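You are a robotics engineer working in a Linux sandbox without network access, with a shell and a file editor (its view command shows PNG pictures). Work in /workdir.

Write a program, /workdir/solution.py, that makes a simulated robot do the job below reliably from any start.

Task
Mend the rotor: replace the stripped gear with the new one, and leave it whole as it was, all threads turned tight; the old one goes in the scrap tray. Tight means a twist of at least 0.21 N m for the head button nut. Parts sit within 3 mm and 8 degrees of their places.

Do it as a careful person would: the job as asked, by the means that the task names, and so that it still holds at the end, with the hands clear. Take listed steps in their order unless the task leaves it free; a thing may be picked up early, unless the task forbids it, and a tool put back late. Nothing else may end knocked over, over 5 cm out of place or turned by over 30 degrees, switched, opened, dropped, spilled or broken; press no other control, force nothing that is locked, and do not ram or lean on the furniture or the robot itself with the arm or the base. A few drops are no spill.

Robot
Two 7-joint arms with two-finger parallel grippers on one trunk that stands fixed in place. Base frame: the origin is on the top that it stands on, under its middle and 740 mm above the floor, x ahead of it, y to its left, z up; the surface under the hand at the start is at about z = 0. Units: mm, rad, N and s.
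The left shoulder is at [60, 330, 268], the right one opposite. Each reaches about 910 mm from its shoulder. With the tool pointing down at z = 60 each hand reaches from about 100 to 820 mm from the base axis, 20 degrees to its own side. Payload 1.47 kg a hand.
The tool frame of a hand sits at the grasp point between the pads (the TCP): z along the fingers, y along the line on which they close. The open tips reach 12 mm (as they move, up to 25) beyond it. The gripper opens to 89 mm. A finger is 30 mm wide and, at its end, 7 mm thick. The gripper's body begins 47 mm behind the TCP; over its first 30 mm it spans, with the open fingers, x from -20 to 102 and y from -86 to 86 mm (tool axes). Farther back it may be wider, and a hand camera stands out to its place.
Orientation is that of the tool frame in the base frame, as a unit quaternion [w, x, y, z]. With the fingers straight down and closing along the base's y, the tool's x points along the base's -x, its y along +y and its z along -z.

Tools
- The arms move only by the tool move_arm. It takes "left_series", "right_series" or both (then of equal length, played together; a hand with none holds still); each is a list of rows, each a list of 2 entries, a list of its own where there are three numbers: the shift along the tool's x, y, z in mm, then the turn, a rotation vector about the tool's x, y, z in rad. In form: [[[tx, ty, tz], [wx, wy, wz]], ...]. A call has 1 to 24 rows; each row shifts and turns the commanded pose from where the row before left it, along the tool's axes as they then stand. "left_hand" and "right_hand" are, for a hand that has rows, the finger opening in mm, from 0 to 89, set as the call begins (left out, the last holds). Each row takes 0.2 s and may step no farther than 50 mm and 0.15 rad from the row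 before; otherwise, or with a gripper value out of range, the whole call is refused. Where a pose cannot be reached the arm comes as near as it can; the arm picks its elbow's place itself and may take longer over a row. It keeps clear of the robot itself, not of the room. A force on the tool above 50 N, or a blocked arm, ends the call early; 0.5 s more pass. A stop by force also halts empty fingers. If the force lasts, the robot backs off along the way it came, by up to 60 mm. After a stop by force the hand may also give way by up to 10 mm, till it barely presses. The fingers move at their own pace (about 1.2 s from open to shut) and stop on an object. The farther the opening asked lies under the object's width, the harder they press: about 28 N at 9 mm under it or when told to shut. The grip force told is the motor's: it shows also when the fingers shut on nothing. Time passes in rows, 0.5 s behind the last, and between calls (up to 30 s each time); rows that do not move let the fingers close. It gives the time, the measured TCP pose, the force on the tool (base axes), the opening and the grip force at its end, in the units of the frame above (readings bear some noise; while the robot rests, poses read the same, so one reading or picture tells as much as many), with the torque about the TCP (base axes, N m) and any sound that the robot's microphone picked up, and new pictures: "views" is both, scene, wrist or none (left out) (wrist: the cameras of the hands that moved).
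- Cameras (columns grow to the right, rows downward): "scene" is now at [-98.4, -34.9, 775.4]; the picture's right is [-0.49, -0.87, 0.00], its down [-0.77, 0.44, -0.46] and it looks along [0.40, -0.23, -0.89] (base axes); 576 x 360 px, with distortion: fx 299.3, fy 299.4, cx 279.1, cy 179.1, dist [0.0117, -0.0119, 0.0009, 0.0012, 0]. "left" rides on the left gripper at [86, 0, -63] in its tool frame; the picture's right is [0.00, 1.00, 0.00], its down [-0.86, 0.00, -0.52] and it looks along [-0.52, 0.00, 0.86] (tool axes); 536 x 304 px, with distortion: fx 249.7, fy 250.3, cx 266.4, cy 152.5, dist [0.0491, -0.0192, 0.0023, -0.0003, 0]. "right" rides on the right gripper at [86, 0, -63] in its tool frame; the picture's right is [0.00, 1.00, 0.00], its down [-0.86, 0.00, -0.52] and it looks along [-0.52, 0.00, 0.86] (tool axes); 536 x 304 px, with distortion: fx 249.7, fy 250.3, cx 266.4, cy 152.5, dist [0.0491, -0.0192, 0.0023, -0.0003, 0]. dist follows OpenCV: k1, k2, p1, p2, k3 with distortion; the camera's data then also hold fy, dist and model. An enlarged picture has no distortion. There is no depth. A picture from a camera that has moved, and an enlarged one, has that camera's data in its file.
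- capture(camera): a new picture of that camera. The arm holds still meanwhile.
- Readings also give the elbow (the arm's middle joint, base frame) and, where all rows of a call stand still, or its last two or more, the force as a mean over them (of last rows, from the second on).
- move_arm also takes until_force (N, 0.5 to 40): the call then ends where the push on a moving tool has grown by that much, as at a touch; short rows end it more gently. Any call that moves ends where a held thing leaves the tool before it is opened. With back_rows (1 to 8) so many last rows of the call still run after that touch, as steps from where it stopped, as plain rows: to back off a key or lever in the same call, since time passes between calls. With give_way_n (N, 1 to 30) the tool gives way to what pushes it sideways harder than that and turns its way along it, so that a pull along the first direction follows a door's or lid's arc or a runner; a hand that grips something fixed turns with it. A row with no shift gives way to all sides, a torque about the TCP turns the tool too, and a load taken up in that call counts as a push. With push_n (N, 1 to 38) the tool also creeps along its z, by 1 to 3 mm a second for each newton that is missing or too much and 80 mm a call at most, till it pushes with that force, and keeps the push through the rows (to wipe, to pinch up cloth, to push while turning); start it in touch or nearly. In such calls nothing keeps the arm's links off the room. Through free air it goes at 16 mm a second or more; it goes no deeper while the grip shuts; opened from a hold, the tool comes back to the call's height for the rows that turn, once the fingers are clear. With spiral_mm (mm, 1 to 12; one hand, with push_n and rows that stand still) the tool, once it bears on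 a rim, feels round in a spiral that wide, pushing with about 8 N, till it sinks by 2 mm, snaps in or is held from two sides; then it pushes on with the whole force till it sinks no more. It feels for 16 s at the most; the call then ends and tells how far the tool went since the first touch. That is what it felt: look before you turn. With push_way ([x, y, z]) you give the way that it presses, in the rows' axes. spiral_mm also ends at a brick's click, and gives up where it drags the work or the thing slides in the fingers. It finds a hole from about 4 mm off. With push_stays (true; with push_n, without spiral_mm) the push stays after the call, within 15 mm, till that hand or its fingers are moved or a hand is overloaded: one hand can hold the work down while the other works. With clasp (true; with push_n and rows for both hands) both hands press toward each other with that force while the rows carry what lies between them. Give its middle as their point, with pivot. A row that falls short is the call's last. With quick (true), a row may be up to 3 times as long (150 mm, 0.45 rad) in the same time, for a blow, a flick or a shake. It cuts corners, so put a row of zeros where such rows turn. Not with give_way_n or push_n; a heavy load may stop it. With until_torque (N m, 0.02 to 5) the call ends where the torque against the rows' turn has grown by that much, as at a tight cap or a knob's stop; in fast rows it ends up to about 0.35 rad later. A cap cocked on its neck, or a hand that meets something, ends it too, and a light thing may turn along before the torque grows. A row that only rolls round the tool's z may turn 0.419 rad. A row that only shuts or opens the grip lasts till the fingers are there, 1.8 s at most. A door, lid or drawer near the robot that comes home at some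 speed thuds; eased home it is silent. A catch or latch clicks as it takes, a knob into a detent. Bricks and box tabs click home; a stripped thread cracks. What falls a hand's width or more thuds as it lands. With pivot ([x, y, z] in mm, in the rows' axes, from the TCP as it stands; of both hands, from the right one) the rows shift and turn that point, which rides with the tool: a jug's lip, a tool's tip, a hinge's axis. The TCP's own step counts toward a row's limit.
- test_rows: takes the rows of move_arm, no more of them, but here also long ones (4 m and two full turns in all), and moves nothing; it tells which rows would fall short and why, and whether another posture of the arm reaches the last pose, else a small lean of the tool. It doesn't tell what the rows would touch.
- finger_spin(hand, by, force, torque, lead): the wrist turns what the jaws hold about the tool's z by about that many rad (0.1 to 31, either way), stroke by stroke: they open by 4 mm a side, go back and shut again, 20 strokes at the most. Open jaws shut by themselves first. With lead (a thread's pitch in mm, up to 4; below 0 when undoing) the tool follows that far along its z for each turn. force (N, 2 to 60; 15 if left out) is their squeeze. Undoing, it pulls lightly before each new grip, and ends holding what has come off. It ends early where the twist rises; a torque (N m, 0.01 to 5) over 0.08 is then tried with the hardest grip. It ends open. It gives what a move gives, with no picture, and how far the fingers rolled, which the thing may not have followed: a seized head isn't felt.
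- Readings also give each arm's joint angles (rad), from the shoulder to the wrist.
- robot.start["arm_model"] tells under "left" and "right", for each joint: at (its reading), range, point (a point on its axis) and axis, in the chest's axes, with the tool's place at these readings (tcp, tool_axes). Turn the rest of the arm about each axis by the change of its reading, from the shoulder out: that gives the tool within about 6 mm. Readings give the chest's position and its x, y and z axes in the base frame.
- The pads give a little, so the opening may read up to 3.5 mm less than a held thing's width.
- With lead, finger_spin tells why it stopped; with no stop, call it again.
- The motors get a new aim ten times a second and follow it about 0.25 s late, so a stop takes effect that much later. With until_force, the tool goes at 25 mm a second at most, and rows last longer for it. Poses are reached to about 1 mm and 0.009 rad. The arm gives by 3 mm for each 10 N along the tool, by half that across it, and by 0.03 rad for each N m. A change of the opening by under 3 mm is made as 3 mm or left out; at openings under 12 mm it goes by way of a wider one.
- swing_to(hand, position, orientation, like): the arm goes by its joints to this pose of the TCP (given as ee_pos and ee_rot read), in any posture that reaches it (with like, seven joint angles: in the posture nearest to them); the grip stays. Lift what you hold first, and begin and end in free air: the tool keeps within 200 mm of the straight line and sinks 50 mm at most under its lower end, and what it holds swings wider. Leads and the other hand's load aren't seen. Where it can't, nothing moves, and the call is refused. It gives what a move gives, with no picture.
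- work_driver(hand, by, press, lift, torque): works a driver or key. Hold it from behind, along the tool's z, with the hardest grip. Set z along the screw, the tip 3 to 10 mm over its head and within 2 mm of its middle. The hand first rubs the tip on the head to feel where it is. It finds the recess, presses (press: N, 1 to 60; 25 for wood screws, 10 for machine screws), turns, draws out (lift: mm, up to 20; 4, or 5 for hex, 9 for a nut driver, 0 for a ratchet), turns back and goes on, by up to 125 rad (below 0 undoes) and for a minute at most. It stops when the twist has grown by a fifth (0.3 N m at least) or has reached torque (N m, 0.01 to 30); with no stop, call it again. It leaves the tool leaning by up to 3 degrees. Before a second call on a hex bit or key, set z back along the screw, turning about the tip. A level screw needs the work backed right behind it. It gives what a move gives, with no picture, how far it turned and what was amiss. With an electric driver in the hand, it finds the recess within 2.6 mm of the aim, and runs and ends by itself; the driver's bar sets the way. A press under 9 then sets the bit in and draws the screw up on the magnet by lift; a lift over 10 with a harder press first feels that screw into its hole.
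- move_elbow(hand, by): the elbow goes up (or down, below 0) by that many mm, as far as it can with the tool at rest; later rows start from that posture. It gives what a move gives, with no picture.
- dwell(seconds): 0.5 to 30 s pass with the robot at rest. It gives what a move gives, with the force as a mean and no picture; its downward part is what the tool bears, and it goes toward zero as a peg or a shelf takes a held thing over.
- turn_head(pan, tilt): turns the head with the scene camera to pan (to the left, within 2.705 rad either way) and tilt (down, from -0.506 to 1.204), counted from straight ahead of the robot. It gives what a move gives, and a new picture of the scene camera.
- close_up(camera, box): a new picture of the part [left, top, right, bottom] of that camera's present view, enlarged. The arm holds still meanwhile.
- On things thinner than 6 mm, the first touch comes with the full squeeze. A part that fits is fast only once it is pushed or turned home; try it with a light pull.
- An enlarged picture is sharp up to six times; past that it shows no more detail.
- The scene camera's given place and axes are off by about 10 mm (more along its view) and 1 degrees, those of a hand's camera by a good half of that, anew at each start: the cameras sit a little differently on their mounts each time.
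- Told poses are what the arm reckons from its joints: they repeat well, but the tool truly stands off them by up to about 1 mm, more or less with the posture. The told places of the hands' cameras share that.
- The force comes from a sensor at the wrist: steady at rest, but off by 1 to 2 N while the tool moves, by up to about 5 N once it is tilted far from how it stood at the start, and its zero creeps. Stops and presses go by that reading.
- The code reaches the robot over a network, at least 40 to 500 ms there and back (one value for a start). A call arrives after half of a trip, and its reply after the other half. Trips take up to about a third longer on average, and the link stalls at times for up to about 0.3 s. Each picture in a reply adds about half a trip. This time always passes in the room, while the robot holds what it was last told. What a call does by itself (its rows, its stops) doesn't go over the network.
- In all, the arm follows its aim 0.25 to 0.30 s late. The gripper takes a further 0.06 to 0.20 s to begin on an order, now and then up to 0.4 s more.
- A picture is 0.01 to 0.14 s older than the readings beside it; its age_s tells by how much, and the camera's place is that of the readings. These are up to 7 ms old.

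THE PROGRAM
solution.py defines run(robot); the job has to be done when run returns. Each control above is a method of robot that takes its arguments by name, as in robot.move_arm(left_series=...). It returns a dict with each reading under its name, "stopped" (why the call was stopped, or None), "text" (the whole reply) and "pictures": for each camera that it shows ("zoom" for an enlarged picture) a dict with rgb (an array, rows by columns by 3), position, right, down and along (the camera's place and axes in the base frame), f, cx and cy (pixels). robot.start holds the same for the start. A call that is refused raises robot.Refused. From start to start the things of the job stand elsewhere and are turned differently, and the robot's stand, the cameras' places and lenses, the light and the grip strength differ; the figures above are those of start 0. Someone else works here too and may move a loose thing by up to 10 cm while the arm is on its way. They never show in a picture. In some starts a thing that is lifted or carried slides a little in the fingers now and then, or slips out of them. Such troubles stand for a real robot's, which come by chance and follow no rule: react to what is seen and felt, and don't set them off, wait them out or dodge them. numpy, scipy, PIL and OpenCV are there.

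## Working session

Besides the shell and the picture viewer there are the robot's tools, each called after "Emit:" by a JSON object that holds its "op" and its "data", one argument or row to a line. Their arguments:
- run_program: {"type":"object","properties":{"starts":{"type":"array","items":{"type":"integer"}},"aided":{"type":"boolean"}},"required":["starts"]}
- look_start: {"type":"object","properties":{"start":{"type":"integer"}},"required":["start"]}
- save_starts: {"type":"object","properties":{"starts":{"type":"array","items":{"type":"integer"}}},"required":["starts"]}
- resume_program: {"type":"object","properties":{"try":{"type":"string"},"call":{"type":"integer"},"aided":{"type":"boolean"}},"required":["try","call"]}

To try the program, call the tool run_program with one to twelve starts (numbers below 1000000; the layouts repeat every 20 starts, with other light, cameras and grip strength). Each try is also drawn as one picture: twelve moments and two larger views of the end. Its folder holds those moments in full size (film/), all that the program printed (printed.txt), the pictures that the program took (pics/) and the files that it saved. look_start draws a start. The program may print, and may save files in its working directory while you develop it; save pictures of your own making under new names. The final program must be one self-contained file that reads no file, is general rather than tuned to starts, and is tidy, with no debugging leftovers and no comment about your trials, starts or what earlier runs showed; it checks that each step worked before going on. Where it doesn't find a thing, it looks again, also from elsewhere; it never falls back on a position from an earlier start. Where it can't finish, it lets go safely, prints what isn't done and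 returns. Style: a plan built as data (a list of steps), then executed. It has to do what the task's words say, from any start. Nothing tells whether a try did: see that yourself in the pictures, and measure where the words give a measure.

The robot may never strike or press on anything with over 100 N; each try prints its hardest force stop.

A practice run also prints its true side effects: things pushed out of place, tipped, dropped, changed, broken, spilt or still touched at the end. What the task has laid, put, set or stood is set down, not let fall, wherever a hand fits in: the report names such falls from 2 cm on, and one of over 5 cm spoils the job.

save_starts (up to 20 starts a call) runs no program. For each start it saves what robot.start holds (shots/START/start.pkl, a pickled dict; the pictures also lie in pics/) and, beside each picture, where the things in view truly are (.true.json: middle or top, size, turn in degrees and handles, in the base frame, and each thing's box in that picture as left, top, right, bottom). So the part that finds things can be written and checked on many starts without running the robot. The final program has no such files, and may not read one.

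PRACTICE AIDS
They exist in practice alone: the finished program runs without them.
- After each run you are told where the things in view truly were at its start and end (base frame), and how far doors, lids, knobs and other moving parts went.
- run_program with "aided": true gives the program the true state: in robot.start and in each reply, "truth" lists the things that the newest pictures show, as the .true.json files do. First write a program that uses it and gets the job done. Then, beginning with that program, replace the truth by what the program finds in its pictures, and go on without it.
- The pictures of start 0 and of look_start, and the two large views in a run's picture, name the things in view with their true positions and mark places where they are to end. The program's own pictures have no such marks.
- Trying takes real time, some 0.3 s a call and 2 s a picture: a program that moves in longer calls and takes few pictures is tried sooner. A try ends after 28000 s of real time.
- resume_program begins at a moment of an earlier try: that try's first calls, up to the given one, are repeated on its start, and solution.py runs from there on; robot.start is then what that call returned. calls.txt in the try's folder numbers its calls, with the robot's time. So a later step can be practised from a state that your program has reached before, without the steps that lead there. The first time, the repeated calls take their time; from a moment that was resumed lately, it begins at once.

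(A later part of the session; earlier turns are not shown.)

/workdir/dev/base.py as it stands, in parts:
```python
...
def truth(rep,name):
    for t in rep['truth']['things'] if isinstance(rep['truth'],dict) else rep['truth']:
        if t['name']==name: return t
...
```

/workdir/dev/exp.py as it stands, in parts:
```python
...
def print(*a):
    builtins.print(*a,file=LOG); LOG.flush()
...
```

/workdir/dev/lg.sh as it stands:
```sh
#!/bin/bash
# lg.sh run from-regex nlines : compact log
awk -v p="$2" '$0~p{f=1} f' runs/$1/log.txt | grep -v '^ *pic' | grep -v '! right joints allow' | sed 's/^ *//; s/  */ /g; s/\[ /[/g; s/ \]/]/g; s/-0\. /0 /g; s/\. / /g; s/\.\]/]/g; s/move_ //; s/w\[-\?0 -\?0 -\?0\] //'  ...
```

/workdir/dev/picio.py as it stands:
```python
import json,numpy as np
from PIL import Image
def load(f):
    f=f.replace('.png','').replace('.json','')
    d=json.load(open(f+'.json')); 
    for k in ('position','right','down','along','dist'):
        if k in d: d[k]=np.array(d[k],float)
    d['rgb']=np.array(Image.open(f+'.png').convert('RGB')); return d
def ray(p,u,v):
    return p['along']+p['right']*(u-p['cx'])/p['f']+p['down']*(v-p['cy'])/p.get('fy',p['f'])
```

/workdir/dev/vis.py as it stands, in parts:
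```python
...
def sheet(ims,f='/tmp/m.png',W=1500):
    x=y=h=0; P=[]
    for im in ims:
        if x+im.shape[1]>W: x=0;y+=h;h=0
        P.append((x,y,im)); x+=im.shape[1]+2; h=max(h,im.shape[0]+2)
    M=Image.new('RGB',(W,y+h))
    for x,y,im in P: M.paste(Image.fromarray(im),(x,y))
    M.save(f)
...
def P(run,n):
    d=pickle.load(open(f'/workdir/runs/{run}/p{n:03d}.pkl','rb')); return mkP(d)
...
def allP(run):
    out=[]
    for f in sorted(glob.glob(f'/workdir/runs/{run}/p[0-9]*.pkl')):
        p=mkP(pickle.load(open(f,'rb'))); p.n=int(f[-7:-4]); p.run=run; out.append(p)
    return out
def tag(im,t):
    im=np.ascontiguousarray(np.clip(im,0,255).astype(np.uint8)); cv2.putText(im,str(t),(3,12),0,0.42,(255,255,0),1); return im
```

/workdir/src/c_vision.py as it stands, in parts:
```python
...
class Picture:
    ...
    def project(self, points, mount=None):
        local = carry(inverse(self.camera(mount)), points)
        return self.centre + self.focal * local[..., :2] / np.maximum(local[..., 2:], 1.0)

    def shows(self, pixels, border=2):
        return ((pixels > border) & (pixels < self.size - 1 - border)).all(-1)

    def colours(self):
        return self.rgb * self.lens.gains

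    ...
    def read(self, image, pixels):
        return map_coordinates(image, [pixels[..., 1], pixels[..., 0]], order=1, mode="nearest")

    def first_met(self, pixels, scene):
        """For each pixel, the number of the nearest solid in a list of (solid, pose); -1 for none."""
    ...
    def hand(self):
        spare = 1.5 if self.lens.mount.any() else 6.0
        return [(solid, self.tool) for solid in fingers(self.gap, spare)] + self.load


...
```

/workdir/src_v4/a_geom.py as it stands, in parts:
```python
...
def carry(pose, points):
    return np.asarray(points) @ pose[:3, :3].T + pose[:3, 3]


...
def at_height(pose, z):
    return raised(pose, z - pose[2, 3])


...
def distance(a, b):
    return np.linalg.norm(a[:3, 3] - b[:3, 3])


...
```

```bash
cd /workdir && dev/lg.sh 033_start11 "> mount new gear" 400 170 | grep -v '^#.*close_up' | head -110
```

```text
> mount new gear
> take_properly new gear
> get_hold new gear
> pick_up new gear
> locate new gear
#214 t457.6 n1 d[0 0 0] {'hand': 'right','by': 200} p[351.5,-377.3,240.1] F[-0.5,0.9,-0.2] Mz-0.02 gap39.2/0.1 q[0.1,-0.8,-0.3,2.7,-0.1,1.1,-0.8] 
! right hand out of reach, approached as far as the arm can: row 1
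#215 t460.7 n11 d[91 -479.7 22.4] w[-0.03 0 0.17] p[177.2,80.5,236.8] F[-0.4,0.7,0.0] Mz-0.01 gap39.2/0.1 q[0.2,-0.5,1.1,2.3,0.4,1.0,0.5] 
#216 t461.7 n1 d[-0.6 0 0.3] p[177.6,80.2,237.0] F[-0.5,0.8,-0.1] Mz-0.02 gap39.2/0.1 q[0.2,-0.5,1.1,2.3,0.4,1.0,0.5] 
#218 t463.6 n1 d[0 0 0] {'hand': 'right','by': 200} p[177.3,79.4,236.8] F[-0.6,0.9,-0.3] Mz-0.03 gap39.2/0.1 q[0.6,-0.3,0.7,2.3,0.1,1.0,0.8] 
! right hand out of reach, approached as far as the arm can: row 1
#219 t467.0 n13 d[-3.9 -53.6 -0.1] w[0.34 0 -1.77] p[117.4,92.1,236.0] F[-0.9,0.7,-0.4] Mz0.0 gap39.2/0.1 q[1.0,-0.3,0.4,2.3,0.3,1.0,-1.1] 
> spot new gear [1 9 17 25 33 41 49] ([141.34 62.39 8.43],70)
fit 9s/2p agree 0.53 d[-0.1 -0.4 0.2] -> [140.2 61.7 9.2 48.7 0]
fit 9s/2p agree 0.49 d[-2.6 -2.2 -20.1] w[0 0 -0.7] -> [140 62.6 12.9 48 0]
< spot [140.2 61.7 9.2 48.7 0] 
> settled new gear [140.2 61.7 9.2 48.7 0]
fit 9s/2p agree 0.88 d[0.7 -1.2 -0.8] w[-6.7 -5.4 1.2] -> [141.6 61.4 8.4 50.2 8.6]
fit 9s/2p agree 0.88 d[0 0 -0] -> [141.6 61.4 8.4 50.3 8.6]
fit 9s/2p agree 0.40 d[-1.8 -0.1 1.8] w[0 0 -2.4] -> [140.5 59.9 1.8 47.9 0]
< settled [141.6 61.4 8.4 50.3 8.6] 
< locate [141.6 61.4 8.4 50.3 8.6] err [1.6 0.4 9.4] 0.3
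> best_grasp new gear
#221 t467.0 test_rows 
< best_grasp ([141.6 61.4 8.4 -70.3 8.6],G27.3,[141 63.5 47.9 18.3 155.8],41.3) 
#222 t473.1 n19 d[-17.9 24.7 -4.5] w[0.16 -0.66 1.89] {'right_hand': 41.3} p[140.5,65.1,240.6] F[-0.9,0.4,0.2] Mz0.05 gap42.1/0.0 q[0.7,0.0,0.5,2.0,0.3,1.5,0.8] 
#223 t474.7 n4 d[59.7 -8.3 134.3] {'right_hand': 41.3} p[139.9,65.8,92.8] F[-1.2,0.4,-0.2] Mz0.07 gap42.1/0.0 q[0.8,0.2,0.5,2.2,0.2,1.1,0.8] 
~ new gear [113 72 -1 168] tilt 6
> still_there new gear
~ new gear [83 85 0 172] tilt 0
fit 9s/1p agree 0.02 d[-1.3 0.7 0.2] w[0 0 0.5] -> [140.2 60.9 8.4 50.7 8.6]
< still_there False [141.6 61.4 8.4 50.3 8.6] err [58.6 -23.6 8.4] -1.7
RAISED Trouble('the new gear is no longer where it was')
RAISED Trouble('the new gear is no longer where it was')
RAISED Trouble('the new gear is no longer where it was')
RAISED Trouble('the new gear is no longer where it was')
> recover new gear
#225 t476.8 n4 d[0 0 0] p[140.0,65.8,93.1] F[-1.0,0.5,-0.2] Mz0.07 gap42.1/0.0 q[0.8,0.2,0.5,2.2,0.2,1.1,0.8] 
~ new gear [61 95 0 172] tilt 0
#226 t479.2 n8 d[-59.7 8.2 -134.3] p[139.9,65.8,240.9] F[-0.9,0.6,0.0] Mz0.07 gap42.1/0.1 q[0.7,0.0,0.5,2.0,0.3,1.5,0.8] 
> find_on_mast new gear
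#227 t481.8 n9 d[181.7 222.5 -49.6] w[0.17 0.47 0.66] p[340.9,-154.2,266.4] F[-0.6,0.7,-0.2] Mz0.0 gap42.1/0.2 q[0.4,-0.6,0.2,2.4,0.0,1.2,0.9] 
#228 t482.8 n1 d[0 -0.7 -0] p[341.4,-153.1,266.1] F[-0.7,0.8,0.0] Mz-0.01 gap42.1/0.0 q[0.4,-0.5,0.2,2.4,0.0,1.2,0.9] 
#230 t487.0 n15 d[-3.5 -54.7 -0.3] w[0.14 0 -1.99] p[301.5,-100.9,267.1] F[-0.6,0.7,0.0] Mz0.0 gap42.1/0.1 q[0.9,-0.5,-0.1,2.4,-0.0,1.2,-0.9] 
fit 9s/2p agree 0.00 d[-0.1 0 -0.7] w[0 0 0.9] -> [305 -139.7 42.4 -84.8 0]
< find_on_mast False 
> identify new gear
#232 t491.6 n15 d[-27.3 -26.7 -135.2] w[-0.36 0.3 1.61] p[239.1,-130.5,392.1] F[-0.4,0.7,-0.1] Mz-0.02 gap42.1/0.1 q[0.4,-1.0,0.4,2.3,0.1,1.4,0.7] 
> spot new gear
#235 t494.1 n1 d[0 0 0] {'hand': 'right','by': 200} p[239.2,-130.8,392.2] F[-0.2,0.6,-0.3] Mz-0.03 gap42.1/0.1 q[0.9,-0.9,0.1,2.3,-0.2,1.5,1.0] 
! right hand out of reach, approached as far as the arm can: row 1
#236 t496.9 n6 d[79.2 -250 30.9] p[324.8,119.1,393.5] F[-0.3,0.6,-0.2] Mz-0.02 gap42.1/0.1 q[0.9,0.0,0.3,1.6,-0.4,1.4,1.2] 
#237 t498.7 n1 d[-0.4 0 0.3] p[324.9,119.1,391.9] F[0.0,0.7,-0.1] Mz-0.04 gap42.1/0.1 q[0.9,0.0,0.3,1.6,-0.4,1.4,1.2] 
> spot new gear
fit 9s/2p agree 0.12 d[-3.4 1.5 -0.1] w[0 0 2.1] -> [504.3 -192.4 8.9 31.4 0]
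#240 t503.6 n12 d[0 540 0] p[323.7,-420.4,391.7] F[-0.2,0.9,-0.2] Mz-0.04 gap42.1/0.1 q[0.7,-1.2,-0.5,2.4,-0.6,1.6,0.3] 
> spot new gear
#243 t506.4 n1 d[0 0 0] {'hand': 'right','by': 200} p[323.6,-419.9,391.8] F[-0.1,0.8,-0.4] Mz-0.04 gap42.1/0.0 q[-0.2,-1.0,-0.1,2.4,-0.0,1.3,-0.3] 
! right hand out of reach, approached as far as the arm can: row 1
#244 t509.4 n7 d[93.1 -290 36.4] p[423.2,-131.8,391.7] F[0.1,0.8,-0.3] Mz-0.04 gap42.1/0.0 q[-0.2,-0.6,0.6,2.1,0.2,1.2,0.3] 
#245 t511.1 n1 d[0.2 -0.6 0] p[424.4,-130.9,391.5] F[0.0,0.8,-0.3] Mz-0.04 gap42.1/0.0 q[-0.2,-0.6,0.6,2.1,0.2,1.2,0.3] 
> spot new gear
fit 9s/2p agree 0.12 d[1.7 -5 0.4] w[0 0 4.9] -> [579.3 5.9 9.4 24.4 0]
fit 9s/2p agree 0.16 d[-2.2 0.5 0.1] w[0 0 1.8] -> [541.8 -202.7 9.1 31 0]
RAISED Trouble('the new gear is nowhere to be seen')
RAISED Trouble('the new gear is nowhere to be seen')
> recover new gear
#248 t513.8 n4 d[0 0 0] p[424.3,-130.8,391.4] F[-0.2,0.8,-0.4] Mz-0.04 gap42.1/0.0 q[-0.2,-0.6,0.6,2.1,0.2,1.2,0.3] 
> find_on_mast new gear
#249 t515.3 n1 d[0 0 0] {'hand': 'right','by': 200} p[423.9,-130.2,391.3] F[-0.1,0.9,-0.4] Mz-0.05 gap42.1/0.1 q[0.4,-0.5,0.2,2.1,-0.1,1.2,0.6] 
! right hand out of reach, approached as far as the arm can: row 1
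#250 t517.1 n5 d[-106.9 33.2 101.6] w[-0.07 -0.3 0.33] p[340.6,-152.6,265.6] F[-0.4,0.6,-0.5] Mz-0.01 gap42.1/0.0 q[0.4,-0.5,0.2,2.4,0.1,1.2,0.9] 
#252 t521.4 n15 d[-3.4 -54.6 -0.3] w[0.14 0 -2] p[302.0,-100.5,266.3] F[-0.3,0.6,-0.4] Mz0.01 gap42.1/0.1 q[0.9,-0.5,-0.1,2.4,-0.0,1.2,-0.9] 
fit 9s/2p agree 0.00 d[-0.1 0 -0.5] w[0 0 0.9] -> [305 -139.7 42.6 -84.8 0]
< find_on_mast False 
> identify new gear
#254 t526.1 n15 d[-27.3 -26.7 -135.2] w[-0.36 0.3 1.61] p[239.7,-130.5,391.6] F[0.5,0.8,-0.3] Mz-0.06 gap42.1/0.0 q[0.4,-1.0,0.4,2.3,0.1,1.4,0.7] 
> spot new gear
#257 t528.6 n1 d[0 0 0] {'hand': 'right','by': 200} p[240.0,-130.6,391.5] F[0.2,0.8,-0.4] Mz-0.03 gap42.1/0.1 q[0.9,-0.9,0.1,2.3,-0.2,1.5,1.0] 
! right hand out of reach, approached as far as the arm can: row 1
#258 t530.6 n6 d[79.2 -250 30.9] p[325.4,120.3,391.7] F[-0.2,0.5,-0.4] Mz-0.02 gap42.1/0.0 q[0.9,0.0,0.3,1.6,-0.4,1.4,1.2] 
#259 t531.6 n1 d[-0.3 0 -0] p[325.1,119.8,390.8] F[-0.1,0.8,-0.3] Mz-0.04 gap42.1/0.1 q[0.9,0.0,0.3,1.6,-0.4,1.4,1.2] 
> spot new gear
#262 t536.8 n13 d[0 540 -0.7] p[323.6,-419.1,393.0] F[0.3,0.8,-0.3] Mz-0.02 gap42.1/0.0 q[0.7,-1.2,-0.5,2.4,-0.6,1.6,0.3] 
#263 t538.5 n1 d[0 0.5 0.2] p[323.0,-419.9,393.0] F[0.3,0.7,-0.2] Mz-0.03 gap42.1/0.1 q[0.7,-1.2,-0.5,2.4,-0.6,1.6,0.3] 
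> spot new gear
#266 t541.3 n1 d[0 0 0] {'hand': 'right','by': 200} p[323.4,-420.5,392.4] F[0.1,0.9,-0.1] Mz-0.05 gap42.1/0.1 q[-0.3,-1.0,-0.1,2.4,0.0,1.3,-0.3] 
! right hand out of reach, approached as far as the arm can: row 1
#267 t544.3 n7 d[93.1 -290 36.8] p[424.2,-131.9,391.8] F[0.3,0.7,-0.3] Mz-0.03 gap42.1/0.1 q[-0.3,-0.6,0.6,2.1,0.2,1.2,0.3] 
#268 t546.1 n1 d[0 -0.7 -0] p[423.9,-130.0,391.5] F[0.2,0.8,-0.3] Mz-0.04 gap42.1/0.1 q[-0.3,-0.6,0.6,2.1,0.2,1.2,0.3] 
> spot new gear
fit 9s/2p agree 0.17 d[1.1 -1 0.1] w[0 0 11.4] -> [577.4 9.5 9.1 30.9 0]
fit 9s/2p agree 0.15 d[-2.1 0.6 0.2] w[0 0 1.6] -> [541.9 -202.5 9.2 30.8 0]
RAISED Trouble('the new gear is nowhere to be seen')
RAISED Trouble('the new gear is nowhere to be seen')
> recover new gear
#271 t548.7 n4 d[0 0 0] p[423.9,-130.1,391.5] F[0.3,0.8,-0.3] Mz-0.03 gap42.1/0.0 q[-0.3,-0.6,0.6,2.1,0.2,1.2,0.3] 
> find_on_mast new gear
#272 t550.1 n1 d[0 0 0] {'hand': 'right','by': 200} p[424.1,-130.3,391.4] F[0.3,0.7,-0.4] Mz-0.03 gap42.1/0.0 q[0.1,-0.5,0.4,2.1,0.0,1.2,0.5] 
! right hand out of reach, approached as far as the arm can: row 1
#273 t551.9 n5 d[-106.9 33.2 101.6] w[-0.07 -0.3 0.33] p[341.2,-152.1,266.0] F[0.1,0.3,-0.4] Mz0.0 gap42.1/0.2 q[0.1,-0.6,0.4,2.4,0.2,1.2,0.7] 
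#275 t553.5 n1 d[0 0 0] {'hand': 'right','by': 200} p[341.4,-152.2,266.1] F[0.2,0.4,-0.3] Mz0.0 gap42.1/0.2 q[0.3,-0.6,0.3,2.4,0.1,1.2,0.8] 
! right hand out of reach, approached as far as the arm can: row 1
#276 t557.3 n15 d[-3.5 -54.7 -0.3] w[0.14 0 -1.99] p[301.7,-100.8,265.6] F[-0.2,0.5,-0.2] Mz0.02 gap42.1/0.1 q[0.8,-0.5,-0.0,2.4,0.0,1.2,-0.9] 
fit 9s/2p agree 0.00 d[-0.1 0 -0.4] -> [305 -139.7 42.7 -85.7 0]
< find_on_mast False 
> identify new gear
#278 t562.0 n15 d[-27.3 -26.7 -135.2] w[-0.36 0.3 1.61] p[238.9,-130.2,392.4] F[0.2,0.6,-0.2] Mz-0.02 gap42.1/0.1 q[0.3,-1.0,0.4,2.3,0.1,1.5,0.6] 
> spot new gear
#281 t564.3 n1 d[0 0 0] {'hand': 'right','by': 200} p[239.3,-130.3,392.3] F[0.3,0.7,-0.3] Mz-0.03 gap42.1/0.1 q[0.7,-0.9,0.2,2.3,-0.1,1.4,0.9] 
```

```bash
cd /workdir && cat > /tmp/v1.py <<'EOF'
import sys; sys.path.insert(0,'/workdir/dev')
from vis import *
ps=[p for p in allP('033_start11') if 222<=p.call<=247]
print([(p.n,p.call,p.label[-1]) for p in ps])
sheet([tag(p.rgb,f'{p.n} #{p.call}') for p in ps],W=1620)
EOF
python3 /tmp/v1.py; dev/lg.sh 033_start9 "> stand_up collar" 400 170 | grep -v '^#.*close_up' | grep -v '^fit' | head -120
```

```text
[(43, 224, 'still_there'), (44, 229, 'find_on_mast'), (45, 231, 'find_on_mast'), (46, 233, 'identify'), (47, 234, 'identify'), (48, 238, 'identify'), (49, 239, 'identify'), (50, 241, 'identify'), (51, 242, 'identify'), (52, 246, 'identify'), (53, 247, 'identify')]
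> stand_up collar
> take_properly collar on its side
> get_hold collar on its side
> pick_up collar on its side
> locate collar on its side
#178 t367.9 n1 d[0 0 0] {'hand': 'right','by': 200} p[238.7,-130.7,391.5] F[-0.9,-0.2,-0.2] Mz-0.02 gap10.5/0.1 q[1.0,-0.9,0.1,2.3,-0.3,1.5,1.0] cpu2.1 
! right hand out of reach, approached as far as the arm can: row 1
#179 t369.6 n5 d[26.7 -93.5 171.4] w[0.01 -0.18 -0.04] p[313.6,-35.9,236.1] F[-0.3,-0.3,-0.3] Mz-0.01 gap10.5/0.0 q[1.0,-0.4,-0.0,2.4,-0.2,1.0,1.0] 
#181 t373.4 n13 d[-3.2 -53.2 -0.6] w[0.35 0 -1.77] p[265.0,0.7,236.1] F[-0.6,-0.1,-0.7] Mz-0.03 gap10.5/0.1 q[1.4,-0.4,-0.4,2.4,-0.0,1.0,-0.8] 
> spot collar on its side [1 9 17 25 33 41 49] ([274.96 -36.98 9],70)
< spot [275.2 -37 8.5 -163.4 0] 
> settled collar on its side [275.2 -37 8.5 -163.4 0]
< settled [275.3 -36.9 9 -163.5 0] 
< locate [275.3 -36.9 9 -163.5 0] true [275.0, -37.0, 19.0] 18.0 tilt 90
> best_grasp collar on its side
#183 t373.4 test_rows cpu1.1
< best_grasp ([275.3 -36.9 9 -163.5 0],G13.5x,[279 -35.8 47.5 16.5 152],21.5) 
#184 t376.4 n1 d[0 0 0] {'hand': 'right','by': 200} p[265.0,0.7,236.1] F[-0.6,-0.1,-0.6] Mz-0.03 gap10.5/0.0 q[1.4,-0.4,-0.4,2.4,-0.0,1.0,-0.8] 
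! right hand out of reach, approached as far as the arm can: row 1
#185 t380.3 n16 d[-24.1 26 -3.3] w[0.22 -0.68 1.5] {'right_hand': 21.5} p[279.1,-35.4,240.4] F[0.2,0.6,-0.4] Mz0.05 gap21.2/0.0 q[1.1,0.0,-0.3,2.0,0.2,1.6,0.4] 
#186 t382.1 n4 d[69.3 0 130.3] {'right_hand': 21.5} p[279.5,-35.9,92.2] F[-0.1,0.5,-0.4] Mz0.05 gap21.2/0.2 q[1.2,0.2,-0.4,2.2,0.3,1.2,0.3] 
> still_there collar on its side
< still_there True [275.3 -36.9 9 -163.5 0] true [275.0, -37.0, 19.0] 18.0 tilt 90
> reach_down collar on its side [279 -35.8 47.5 16.5 152]
#188 t385.1 n2 d[21.1 0 39.7] {'until_force': 5} p[279.0,-36.1,46.8] F[0.2,0.4,-0.4] Mz0.04 gap21.2/0.0 q[1.2,0.3,-0.4,2.2,0.4,1.1,0.2] 
> still_there collar on its side
< still_there True [275.3 -36.9 9 -163.5 0] true [275.0, -37.0, 19.0] 18.0 tilt 90
#190 t386.9 n1 d[0 0 0] {'right_hand': 2.5} p[279.2,-36.0,47.2] F[0.1,-0.2,0.1] Mz0.06 gap13.7/27.6 q[1.2,0.3,-0.4,2.2,0.4,1.1,0.2] 
~ bridge [237.4 -16.4 9 -148] tilt 0
#191 t388.3 n3 d[-9.4 0 -17.7] p[279.2,-35.2,67.5] F[0.0,0.3,-0.7] Mz0.03 gap13.7/27.3 q[1.2,0.3,-0.4,2.2,0.4,1.1,0.3] 
~ collar [275 -37 25 17] tilt 90
< pick_up held collar on its side [275.3 -36.4 29.3 -163.3 0.1] true [275.0, -37.0, 39.0] 17.0 tilt 90
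< get_hold held collar on its side [275.3 -36.4 29.3 -163.3 0.1] true [275.0, -37.0, 39.0] 17.0 tilt 90
> free_spot collar on its side
#192 t388.3 test_rows 
< free_spot [342 -280 9 120 0] held collar on its side [275.3 -36.4 29.3 -163.3 0.1] true [275.0, -37.0, 39.0] 17.0 tilt 90
> set_down [342 -280 9 120 0]
> carry_to [344 -283.5 90.2 -60 152.1]
#193 t395.3 n24 d[106.8 196.4 -82.3] w[0.63 0 1.18] p[343.8,-284.2,90.5] F[-0.7,0.0,-1.1] Mz-0.05 gap13.7/27.8 q[0.7,-0.2,-0.8,2.7,0.3,0.9,0.8] 
~ collar [342 -281 47 -60] tilt 90
< carry_to held collar on its side [341.9 -280.8 52.3 119.8 0.2] true [342.0, -281.0, 61.0] -60.0 tilt 90
> check_hold
< check_hold True held collar on its side [341.9 -280.8 52.3 119.8 0.2] true [342.0, -281.0, 61.0] -60.0 tilt 90
#195 t398.6 n2 d[34.1 0 64.5] {'until_force': 2.5} p[343.8,-282.8,47.8] F[-0.8,-0.4,-0.4] Mz-0.05 gap13.7/27.6 q[0.8,-0.0,-0.9,2.7,0.5,0.8,0.6] STOP stopped in row 2 (rig
~ collar [342 -280 5 -60] tilt 90
> let_go
#196 t400.0 n1 d[0 0 0] {'right_hand': 25.5} p[343.8,-282.7,47.8] F[-0.7,0.1,-1.0] Mz-0.04 gap25.2/0.1 q[0.8,-0.0,-0.9,2.7,0.5,0.8,0.6] 
#197 t401.4 n3 d[-18.6 0 -35.4] p[343.9,-284.4,88.4] F[-0.9,0.0,-0.9] Mz-0.06 gap25.2/0.0 q[0.7,-0.2,-0.8,2.7,0.3,0.9,0.8] 
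#198 t402.3 n1 d[-0.2 0 0.4] p[343.2,-283.8,88.1] F[-0.7,0.0,-0.8] Mz-0.05 gap25.2/0.0 q[0.7,-0.2,-0.8,2.7,0.3,0.9,0.8] 
> still_there collar on its side
< still_there True [341.9 -279.4 9 119.9 0] true [342.0, -280.0, 19.0] -60.0 tilt 90
> get_hold collar on its side
> pick_up collar on its side
> locate collar on its side
#200 t404.4 n4 d[-70.7 -0.1 -134.8] p[343.3,-283.4,239.5] F[-0.8,0.3,-1.2] Mz-0.05 gap25.2/0.0 q[0.6,-0.5,-0.6,2.4,0.1,1.4,1.1] 
#201 t405.8 n1 d[0 0 0] {'hand': 'right','by': 200} p[343.6,-283.3,239.9] F[-0.9,-0.1,-0.8] Mz-0.06 gap25.2/0.0 q[0.1,-0.4,-0.2,2.4,0.3,1.4,0.9] 
! right hand out of reach, approached as far as the arm can: row 1
#202 t408.2 n8 d[34 -7.6 -2.3] w[-0.05 0.68 -0.32] p[371.1,-305.8,235.9] F[-0.7,0.0,-0.4] Mz-0.01 gap25.2/0.1 q[0.1,-0.7,0.0,2.6,-0.1,1.1,0.9] 
#204 t412.0 n13 d[-3.2 -53.2 -0.6] w[0.35 0 -1.77] p[360.8,-246.4,236.4] F[-0.8,-0.4,-0.3] Mz-0.03 gap25.2/0.0 q[0.7,-0.7,-0.4,2.6,-0.2,1.1,-0.7] 
#205 t413.0 n1 d[0.1 0 -0] p[360.6,-246.1,235.7] F[-0.8,-0.3,-0.4] Mz-0.04 gap25.2/0.1 q[0.7,-0.7,-0.4,2.6,-0.2,1.1,-0.7] 
> spot collar on its side [1 9 17 25 33 41 49] ([341.87 -279.41 9],70)
< spot [342.2 -280.3 7.2 121.6 0] 
> settled collar on its side [342.2 -280.3 7.2 121.6 0]
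< settled [342.5 -280.3 9 122 0] 
< locate [342.5 -280.3 9 122 0] true [342.0, -280.0, 19.0] -60.0 tilt 90
> best_grasp collar on its side
#207 t413.0 test_rows cpu1.0
< best_grasp ([342.5 -280.3 9 122 0],G13.5,[342.5 -280.3 44.2 -58 180],27.5) 
#208 t415.9 n1 d[0 0 0] {'hand': 'right','by': 200} p[360.5,-245.9,235.8] F[-0.9,-0.3,-0.8] Mz-0.03 gap25.2/0.1 q[0.6,-0.7,-0.4,2.6,-0.1,1.1,-0.7] 
! right hand out of reach, approached as far as the arm can: row 1
#209 t420.1 n17 d[-17 27.5 -6.8] w[-0.2 -0.19 2.08] {'right_hand': 27.5} p[342.6,-280.6,239.5] F[-0.6,0.0,-0.5] Mz-0.02 gap27.9/0.0 q[0.0,-0.7,0.1,2.6,0.1,1.2,1.1] 
#210 t421.6 n4 d[0 0 150.8] {'right_hand': 27.5} p[342.7,-280.8,89.1] F[-0.8,0.1,-0.4] Mz-0.01 gap27.9/0.0 q[-0.0,-0.4,0.2,2.9,0.1,0.7,1.1] 
> still_there collar on its side
< still_there True [342.5 -280.3 9 122 0] true [342.0, -280.0, 19.0] -60.0 tilt 90
> reach_down collar on its side [342.5 -280.3 44.2 -58 180]
#212 t424.7 n2 d[0 0 45] {'until_force': 5} p[342.3,-280.7,44.0] F[-0.8,0.0,-0.4] Mz-0.02 gap27.9/0.1 q[-0.0,-0.2,0.2,2.9,0.1,0.5,1.1] 
> still_there collar on its side
< still_there True [342.5 -280.3 9 122 0] true [342.0, -280.0, 19.0] -60.0 tilt 90
#214 t426.5 n1 d[0 0 0] {'right_hand': 2.5} p[342.4,-280.7,44.2] F[-0.6,0.1,-0.1] Mz-0.01 gap13.7/27.8 q[-0.0,-0.2,0.2,2.9,0.1,0.5,1.1] 
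#215 t427.9 n3 d[0 0 -20] p[342.4,-280.6,64.2] F[-0.6,-0.1,-0.5] Mz-0.02 gap13.7/27.2 q[-0.0,-0.3,0.2,2.9,0.1,0.5,1.1] 
~ collar [342 -280 25 -59] tilt 90
< pick_up held collar on its side [342.2 -280.4 29 122.2 0.1] true [342.0, -280.0, 39.0] -59.0 tilt 90
< get_hold held collar on its side [342.2 -280.4 29 122.2 0.1] true [342.0, -280.0, 39.0] -59.0 tilt 90
< take_properly held collar on its side [342.2 -280.4 29 122.2 0.1] true [342.0, -280.0, 39.0] -59.0 tilt 90
> tilt_hold
< tilt_hold held collar on its side [334.8 -285.1 31.5 122.2 50.1] true [342.0, -280.0, 39.0] -59.0 tilt 90
> leave
> free_spot collar on its side
#216 t427.9 test_rows 
< free_spot [228 176 9 -90 0] held collar on its side [334.8 -285.1 31.5 122.2 50.1] true [342.0, -280.0, 39.0] -59.0 tilt 90
> carry_to [247.4 176.3 79.8 90 130]
#217 t434.6 n24 d[-117.4 -170.2 22.8] w[0.52 -0.4 -1.48] p[284.7,-6.7,92.6] F[-0.8,0.0,-1.0] Mz-0.05 gap13.7/28.0 q[0.9,-0.0,-0.1,2.6,0.9,0.7,-0.5] 
~ collar [278 4 55 81] tilt 120
#218 t437.6 n11 d[127.6 -91.8 86.2] w[0.35 -0.66 -0.79] p[247.1,175.8,79.9] F[-0.1,0.8,-1.4] Mz0.13 gap13.7/27.9 q[0.9,0.8,0.1,1.4,0.6,1.5,-0.9] 
~ collar [228 175 50 152] tilt 140
< carry_to held collar on its side [227.8 175.4 52.1 -90 0.3] true [228.0, 175.0, 64.0] 152.0 tilt 140
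#219 t440.5 n2 d[0 36.8 30.9] {'until_force': 3} p[247.2,175.8,36.8] F[0.4,0.9,-0.3] Mz0.15 gap13.7/27.9 q[0.9,0.9,0.1,1.4,0.6,1.5,-0.9] STOP stopped in row 2 (right hand
~ collar [228 175 6 152] tilt 140
#220 t441.7 n1 d[0 0 0] {'right_hand': 17.5} p[246.9,175.9,37.2] F[-0.6,0.8,0.5] Mz0.12 gap16.8/0.1 q[0.9,0.9,0.1,1.4,0.6,1.5,-0.9] 
~ collar [229 175 7 153] tilt 143
#221 t444.1 n8 d[0 0 -30] p[270.2,175.4,56.4] F[0.0,0.7,-0.8] Mz0.12 gap17.2/0.0 q[0.9,0.9,0.1,1.3,0.6,1.5,-0.9] 
~ collar [235 175 9 157] tilt 180
> identify collar
#222 t445.8 n5 d[-0.6 -140.5 -118.6] p[270.3,174.9,239.7] F[0.1,0.8,-1.2] Mz0.12 gap17.2/0.0 q[0.8,0.7,0.1,1.2,0.6,1.8,-0.7] 
#223 t450.2 n18 d[-187.7 84.6 -206.8] w[-1.15 0.99 1.18] p[239.8,-132.2,390.5] F[-1.0,-0.3,-0.2] Mz-0.02 gap17.2/0.2 q[0.4,-1.0,0.4,2.4,0.1,1.4,0.7] 
#224 t451.2 n1 d[0 -1 -0.9] p[239.7,-130.3,391.4] F[-1.2,-0.3,-0.2] Mz-0.02 gap17.2/0.1 q[0.4,-1.0,0.4,2.4,0.1,1.4,0.7] 
> spot collar
> spot collar on its side
#227 t453.9 n1 d[0 0 0] {'hand': 'right','by': 200} p[239.9,-130.8,391.4] F[-1.0,-0.4,-0.1] Mz-0.02 gap17.2/0.1 q[1.0,-0.9,0.1,2.3,-0.2,1.5,1.0] 
! right hand out of reach, approached as far as the arm can: row 1
#228 t456.0 n6 d[79.1 -250 31] p[324.3,119.5,391.1] F[-1.1,-0.2,-0.6] Mz-0.02 gap17.2/0.1 q[0.9,0.0,0.3,1.6,-0.4,1.4,1.2] 
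> spot collar
> spot collar on its side
#231 t461.2 n13 d[0 540 -0.2] p[325.3,-419.6,390.4] F[-1.2,-0.1,-0.1] Mz-0.02 gap17.2/0.0 q[0.7,-1.2,-0.5,2.4,-0.6,1.6,0.3] 
#232 t462.9 n1 d[0 0 -1.2] p[323.9,-419.7,391.3] F[-0.9,-0.2,-0.3] Mz-0.03 gap17.2/0.0 q[0.7,-1.2,-0.5,2.4,-0.6,1.6,0.3] 
> spot collar
> spot collar on its side
#235 t465.7 n1 d[0 0 0] {'hand': 'right','by': 200} p[324.1,-419.6,391.0] F[-1.0,-0.1,0.0] Mz-0.03 gap17.2/0.1 q[-0.2,-1.0,-0.1,2.4,0.0,1.3,-0.3] 
! right hand out of reach, approached as far as the arm can: row 1
#236 t467.9 n7 d[93.1 -290 36.5] p[424.1,-130.1,392.1] F[-1.1,-0.3,-0.3] Mz-0.02 gap17.2/0.0 q[-0.2,-0.6,0.6,2.1,0.2,1.2,0.3] 
```

View /tmp/m.png

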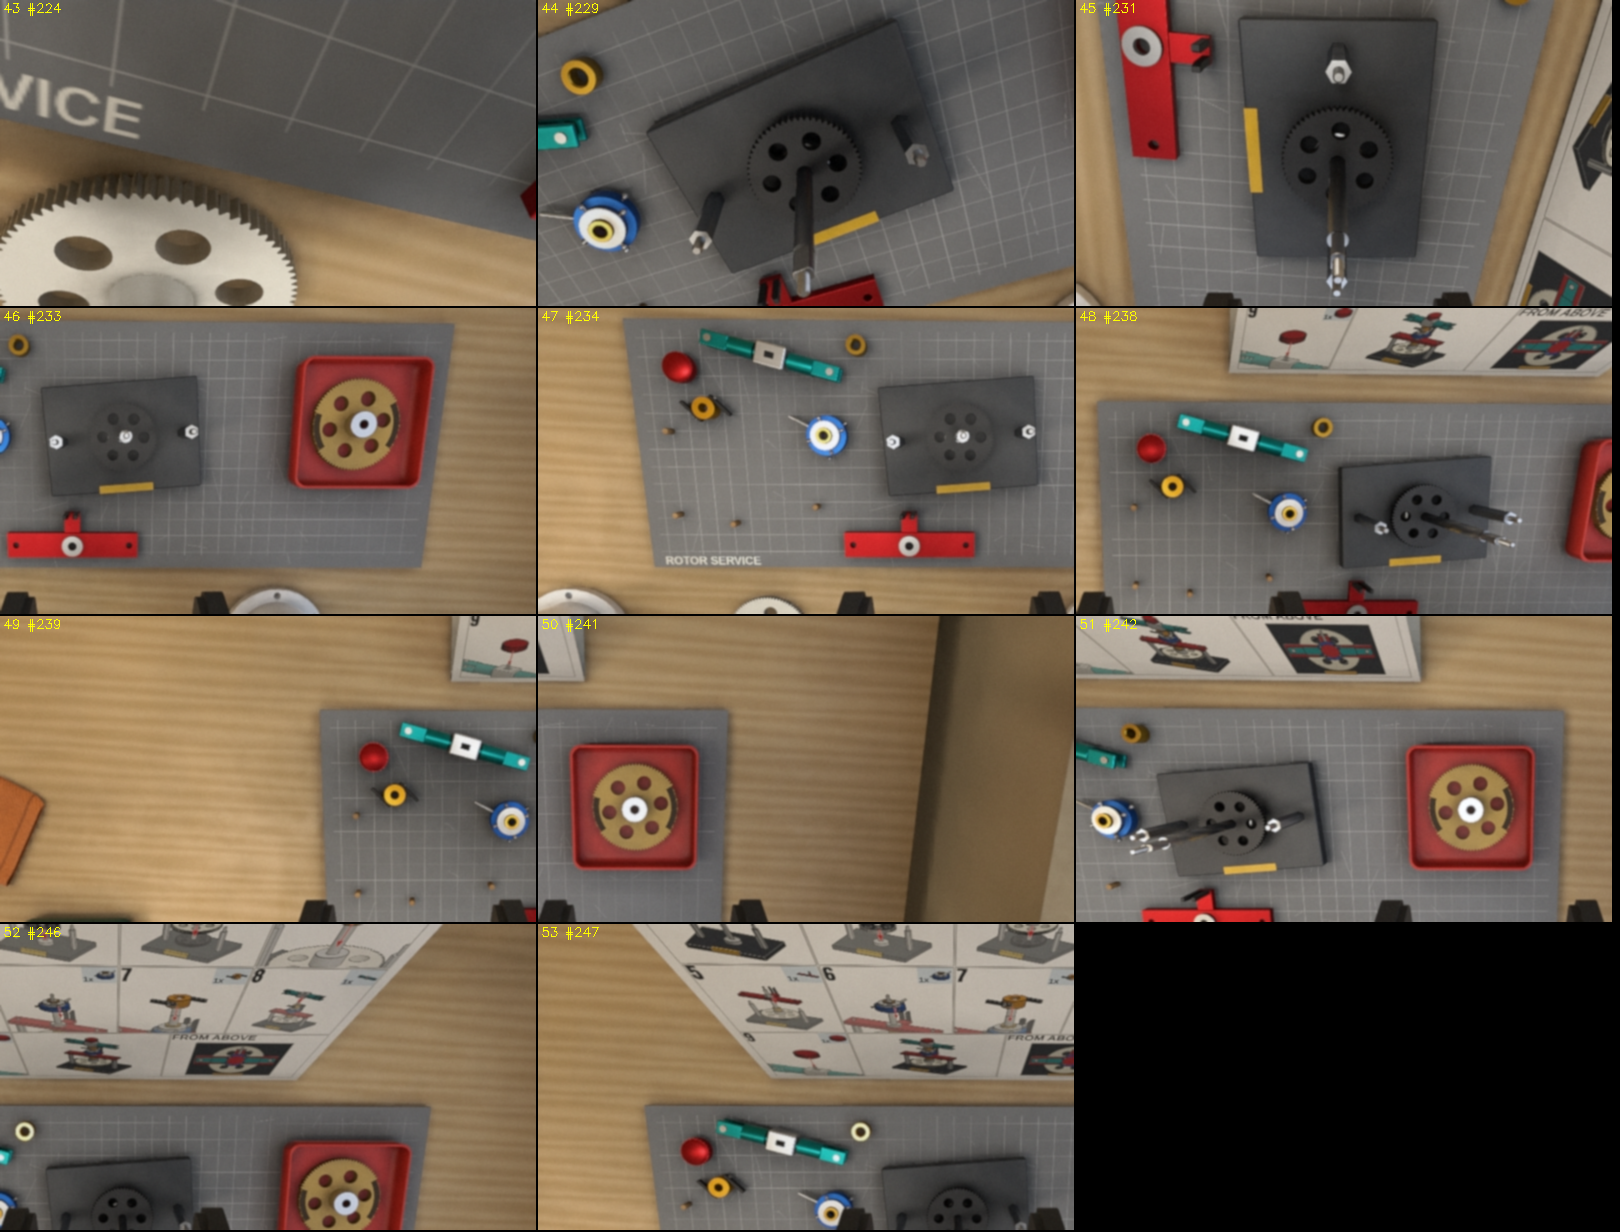

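```bash
cd /workdir && cat > /tmp/v1.py <<'EOF'
import sys; sys.path.insert(0,'/workdir/dev')
from vis import *
ps=[p for p in allP('033_start9') if 222<=p.call<=240]
print([(p.n,p.call,p.label[-1]) for p in ps])
sheet([tag(p.rgb,f'{p.n} #{p.call}') for p in ps],W=1620)
EOF
python3 /tmp/v1.py; ls runs/033_start11/film
```

```text
[(42, 225, 'identify'), (43, 226, 'identify'), (44, 229, 'identify'), (45, 230, 'identify'), (46, 233, 'identify'), (47, 234, 'identify'), (48, 237, 'identify'), (49, 238, 'identify')]
00_0s.png
01_25s.png
02_67s.png
03_89s.png
04_115s.png
05_144s.png
06_203s.png
07_259s.png
08_329s.png
09_414s.png
10_573s.png
11_653s.png
```

View /tmp/m.png

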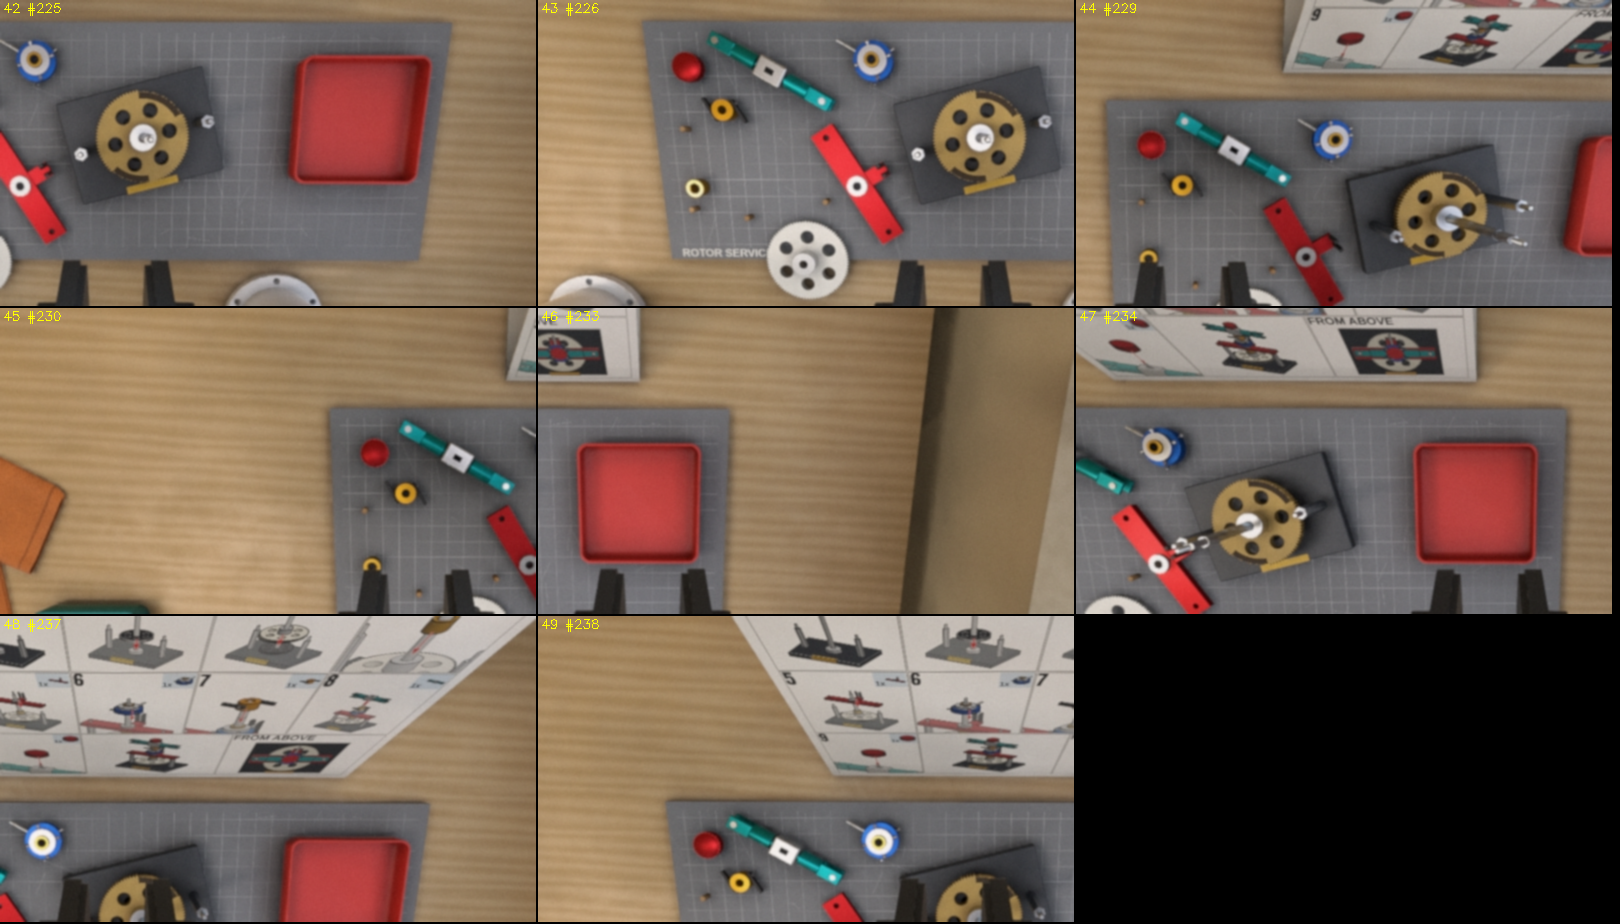

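View /workdir/runs/033_start11/film.png

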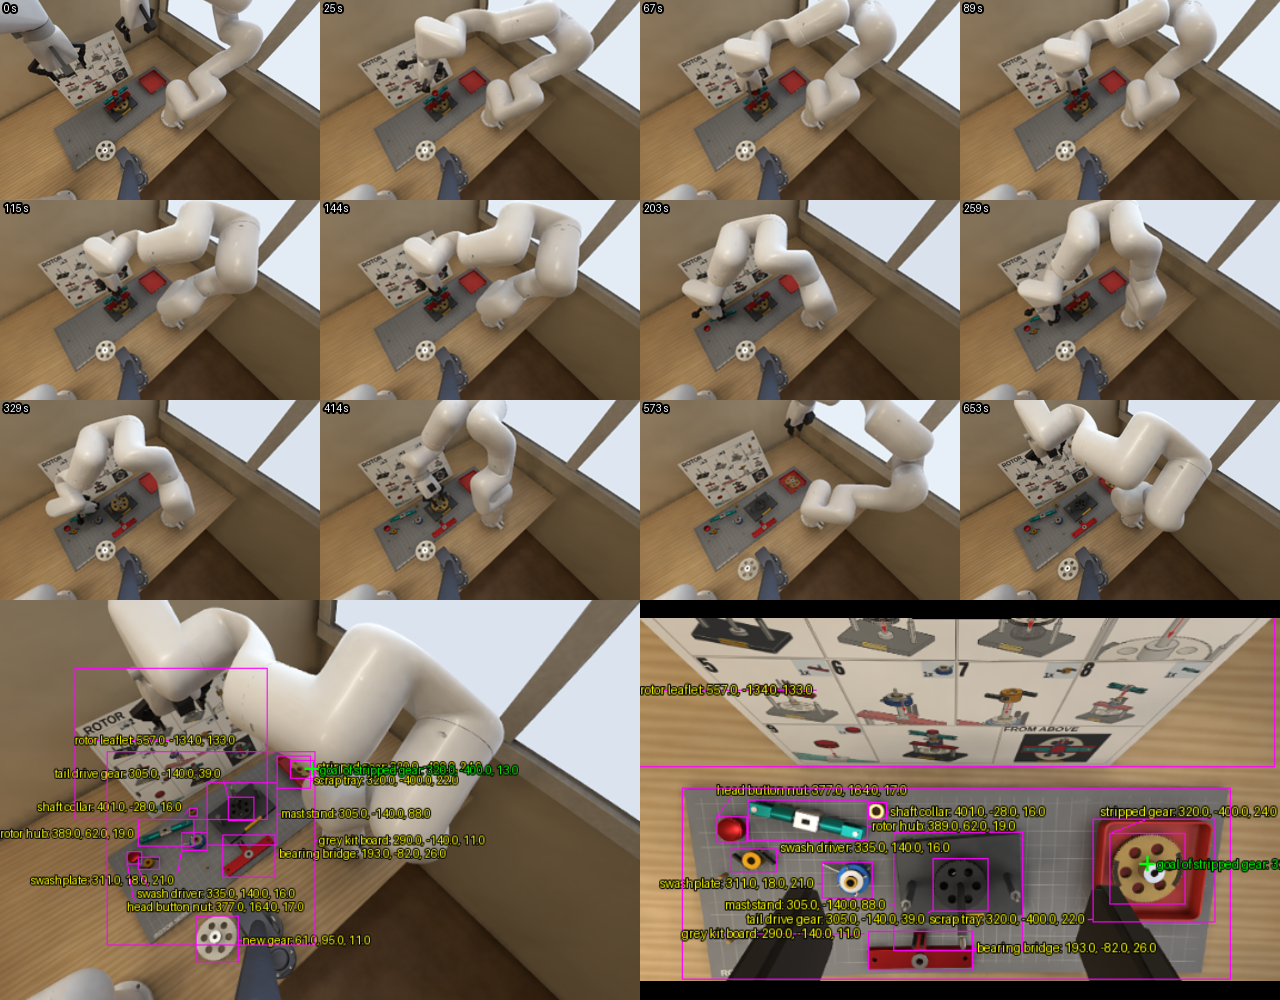

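```bash
cd /workdir && cat > /tmp/v2.py <<'EOF'
import sys; sys.path.insert(0,'/workdir/dev')
from vis import *
import glob
rows=[]
for run in sorted(glob.glob('/workdir/runs/0[23][38]_start*')):
    run=run.split('/')[-1]
    for p in allP(run):
        st=p.state
        for n,r,z in (('collar',7.8,13.4),('driver',9,14)):
            if n in p.truth and n in st['loose'] and p.raw[n]['tilt']%180<3 and distance(st['loose'][n],p.truth[n])<6:
                a=np.arange(0,6.28,0.3); pts=carry(at_height(p.truth[n],p.truth[n][2,3]),np.c_[r*np.cos(a),r*np.sin(a),z+0*a])
                px=p.project(pts)
                if p.shows(px).all() and (p.first_met(px,p.hand())<0).all():
                    c=np.median(np.stack([p.read(p.colours()[...,k],px) for k in range(3)],1),0)
                    rows.append((run,p.n,n,c,(c[1]-c[2])/(c[1]+12),p.label[-1]))
rows.sort(key=lambda r:r[4])
print(len(rows))
for r in rows[:25]: print(r[0],r[1],r[2],r[3].round(),round(r[4],2),r[5])
print(np.percentile([r[4] for r in rows],[1,5,10,25,50,90]).round(2))
for run,n,(x,y) in (('033_start9',43,(235,175)),('033_start11',52,(401,-28))):
    p=P(run,n); a=np.arange(0,6.28,0.3); px=p.project(np.c_[x+7.8*np.cos(a),y+7.8*np.sin(a),22.4+0*a])
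    print(np.median(np.stack([p.read(p.colours()[...,k],px) for k in range(3)],1),0))
# wood
for run in sorted(glob.glob('/workdir/runs/0[23][38]_start*')):
    p=P(run.split('/')[-1],2); px=p.project(np.array([(x,y,0) for x in (120,200,300,400) for y in (250,280)]))
    px=px[p.shows(px)]; print(run[-8:],np.percentile(np.stack([p.read(p.colours()[...,k],px) for k in range(3)],1),80,axis=0).round(),p.lens.gains.round(2))
EOF
python3 /tmp/v2.py
```

```text
324
023_start2 97 driver [86. 87. 91.] -0.04 still_there
028_start44 63 collar [80. 81. 82.] -0.01 still_there
028_start56 45 collar [20. 19. 19.] 0.0 still_there
028_start43 58 collar [84. 83. 83.] 0.0 still_there
028_start43 45 collar [80. 81. 79.] 0.02 still_there
028_start44 29 collar [67. 69. 67.] 0.03 still_there
028_start44 62 collar [86. 81. 72.] 0.1 still_there
033_start11 52 collar [179. 181. 157.] 0.12 identify
033_start15 44 collar [69. 68. 57.] 0.14 still_there
033_start11 82 collar [189. 190. 161.] 0.14 identify
033_start11 53 collar [187. 187. 157.] 0.15 identify
033_start46 45 collar [172. 156. 131.] 0.15 still_there
028_start43 44 collar [84. 77. 63.] 0.15 still_there
033_start11 92 collar [198. 199. 165.] 0.16 identify
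033_start11 63 collar [174. 177. 146.] 0.16 identify
033_start11 62 collar [192. 193. 159.] 0.16 identify
028_start46 85 collar [157. 141. 115.] 0.17 still_there
033_start11 72 collar [191. 193. 157.] 0.17 identify
033_start11 83 collar [181. 182. 148.] 0.18 identify
033_start11 73 collar [188. 190. 154.] 0.18 identify
033_start11 93 collar [182. 184. 148.] 0.18 identify
023_start0 40 driver [155. 133. 105.] 0.2 still_there
033_start55 58 collar [122. 106.  82.] 0.2 still_there
028_start57 45 collar [78. 70. 53.] 0.21 still_there
028_start45 45 collar [109.  95.  70.] 0.24 still_there
[0.01 0.17 0.38 0.55 0.64 0.73]
[201.17274 191.65318 139.35313]
[179.7015  180.72508 156.40344]
3_start0 [169. 155. 119.] [1. 1. 1.]
3_start2 [186. 147.  98.] [1. 1. 1.]
_start41 [169. 137.  97.] [1. 1. 1.]
_start43 [141. 115.  82.] [1. 1. 1.]
_start44 [159. 143. 126.] [1. 1. 1.]
_start45 [183. 151. 109.] [1. 1. 1.]
_start46 [171. 142.  99.] [1. 1. 1.]
_start49 [155. 123.  84.] [1. 1. 1.]
_start51 [210. 163. 110.] [1. 1. 1.]
_start52 [163. 142. 108.] [1. 1. 1.]
_start54 [191. 156. 113.] [1. 1. 1.]
_start55 [181. 155. 117.] [1. 1. 1.]
_start56 [195. 161. 114.] [1. 1. 1.]
_start57 [186. 151. 105.] [1. 1. 1.]
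_start11 [182. 151. 106.] [1. 1. 1.]
_start15 [168. 136.  97.] [1. 1. 1.]
_start46 [172. 143.  99.] [1. 1. 1.]
_start49 [142. 113.  78.] [1. 1. 1.]
_start55 [181. 155. 116.] [1. 1. 1.]
3_start9 [179. 149. 111.] [1. 1. 1.]
```

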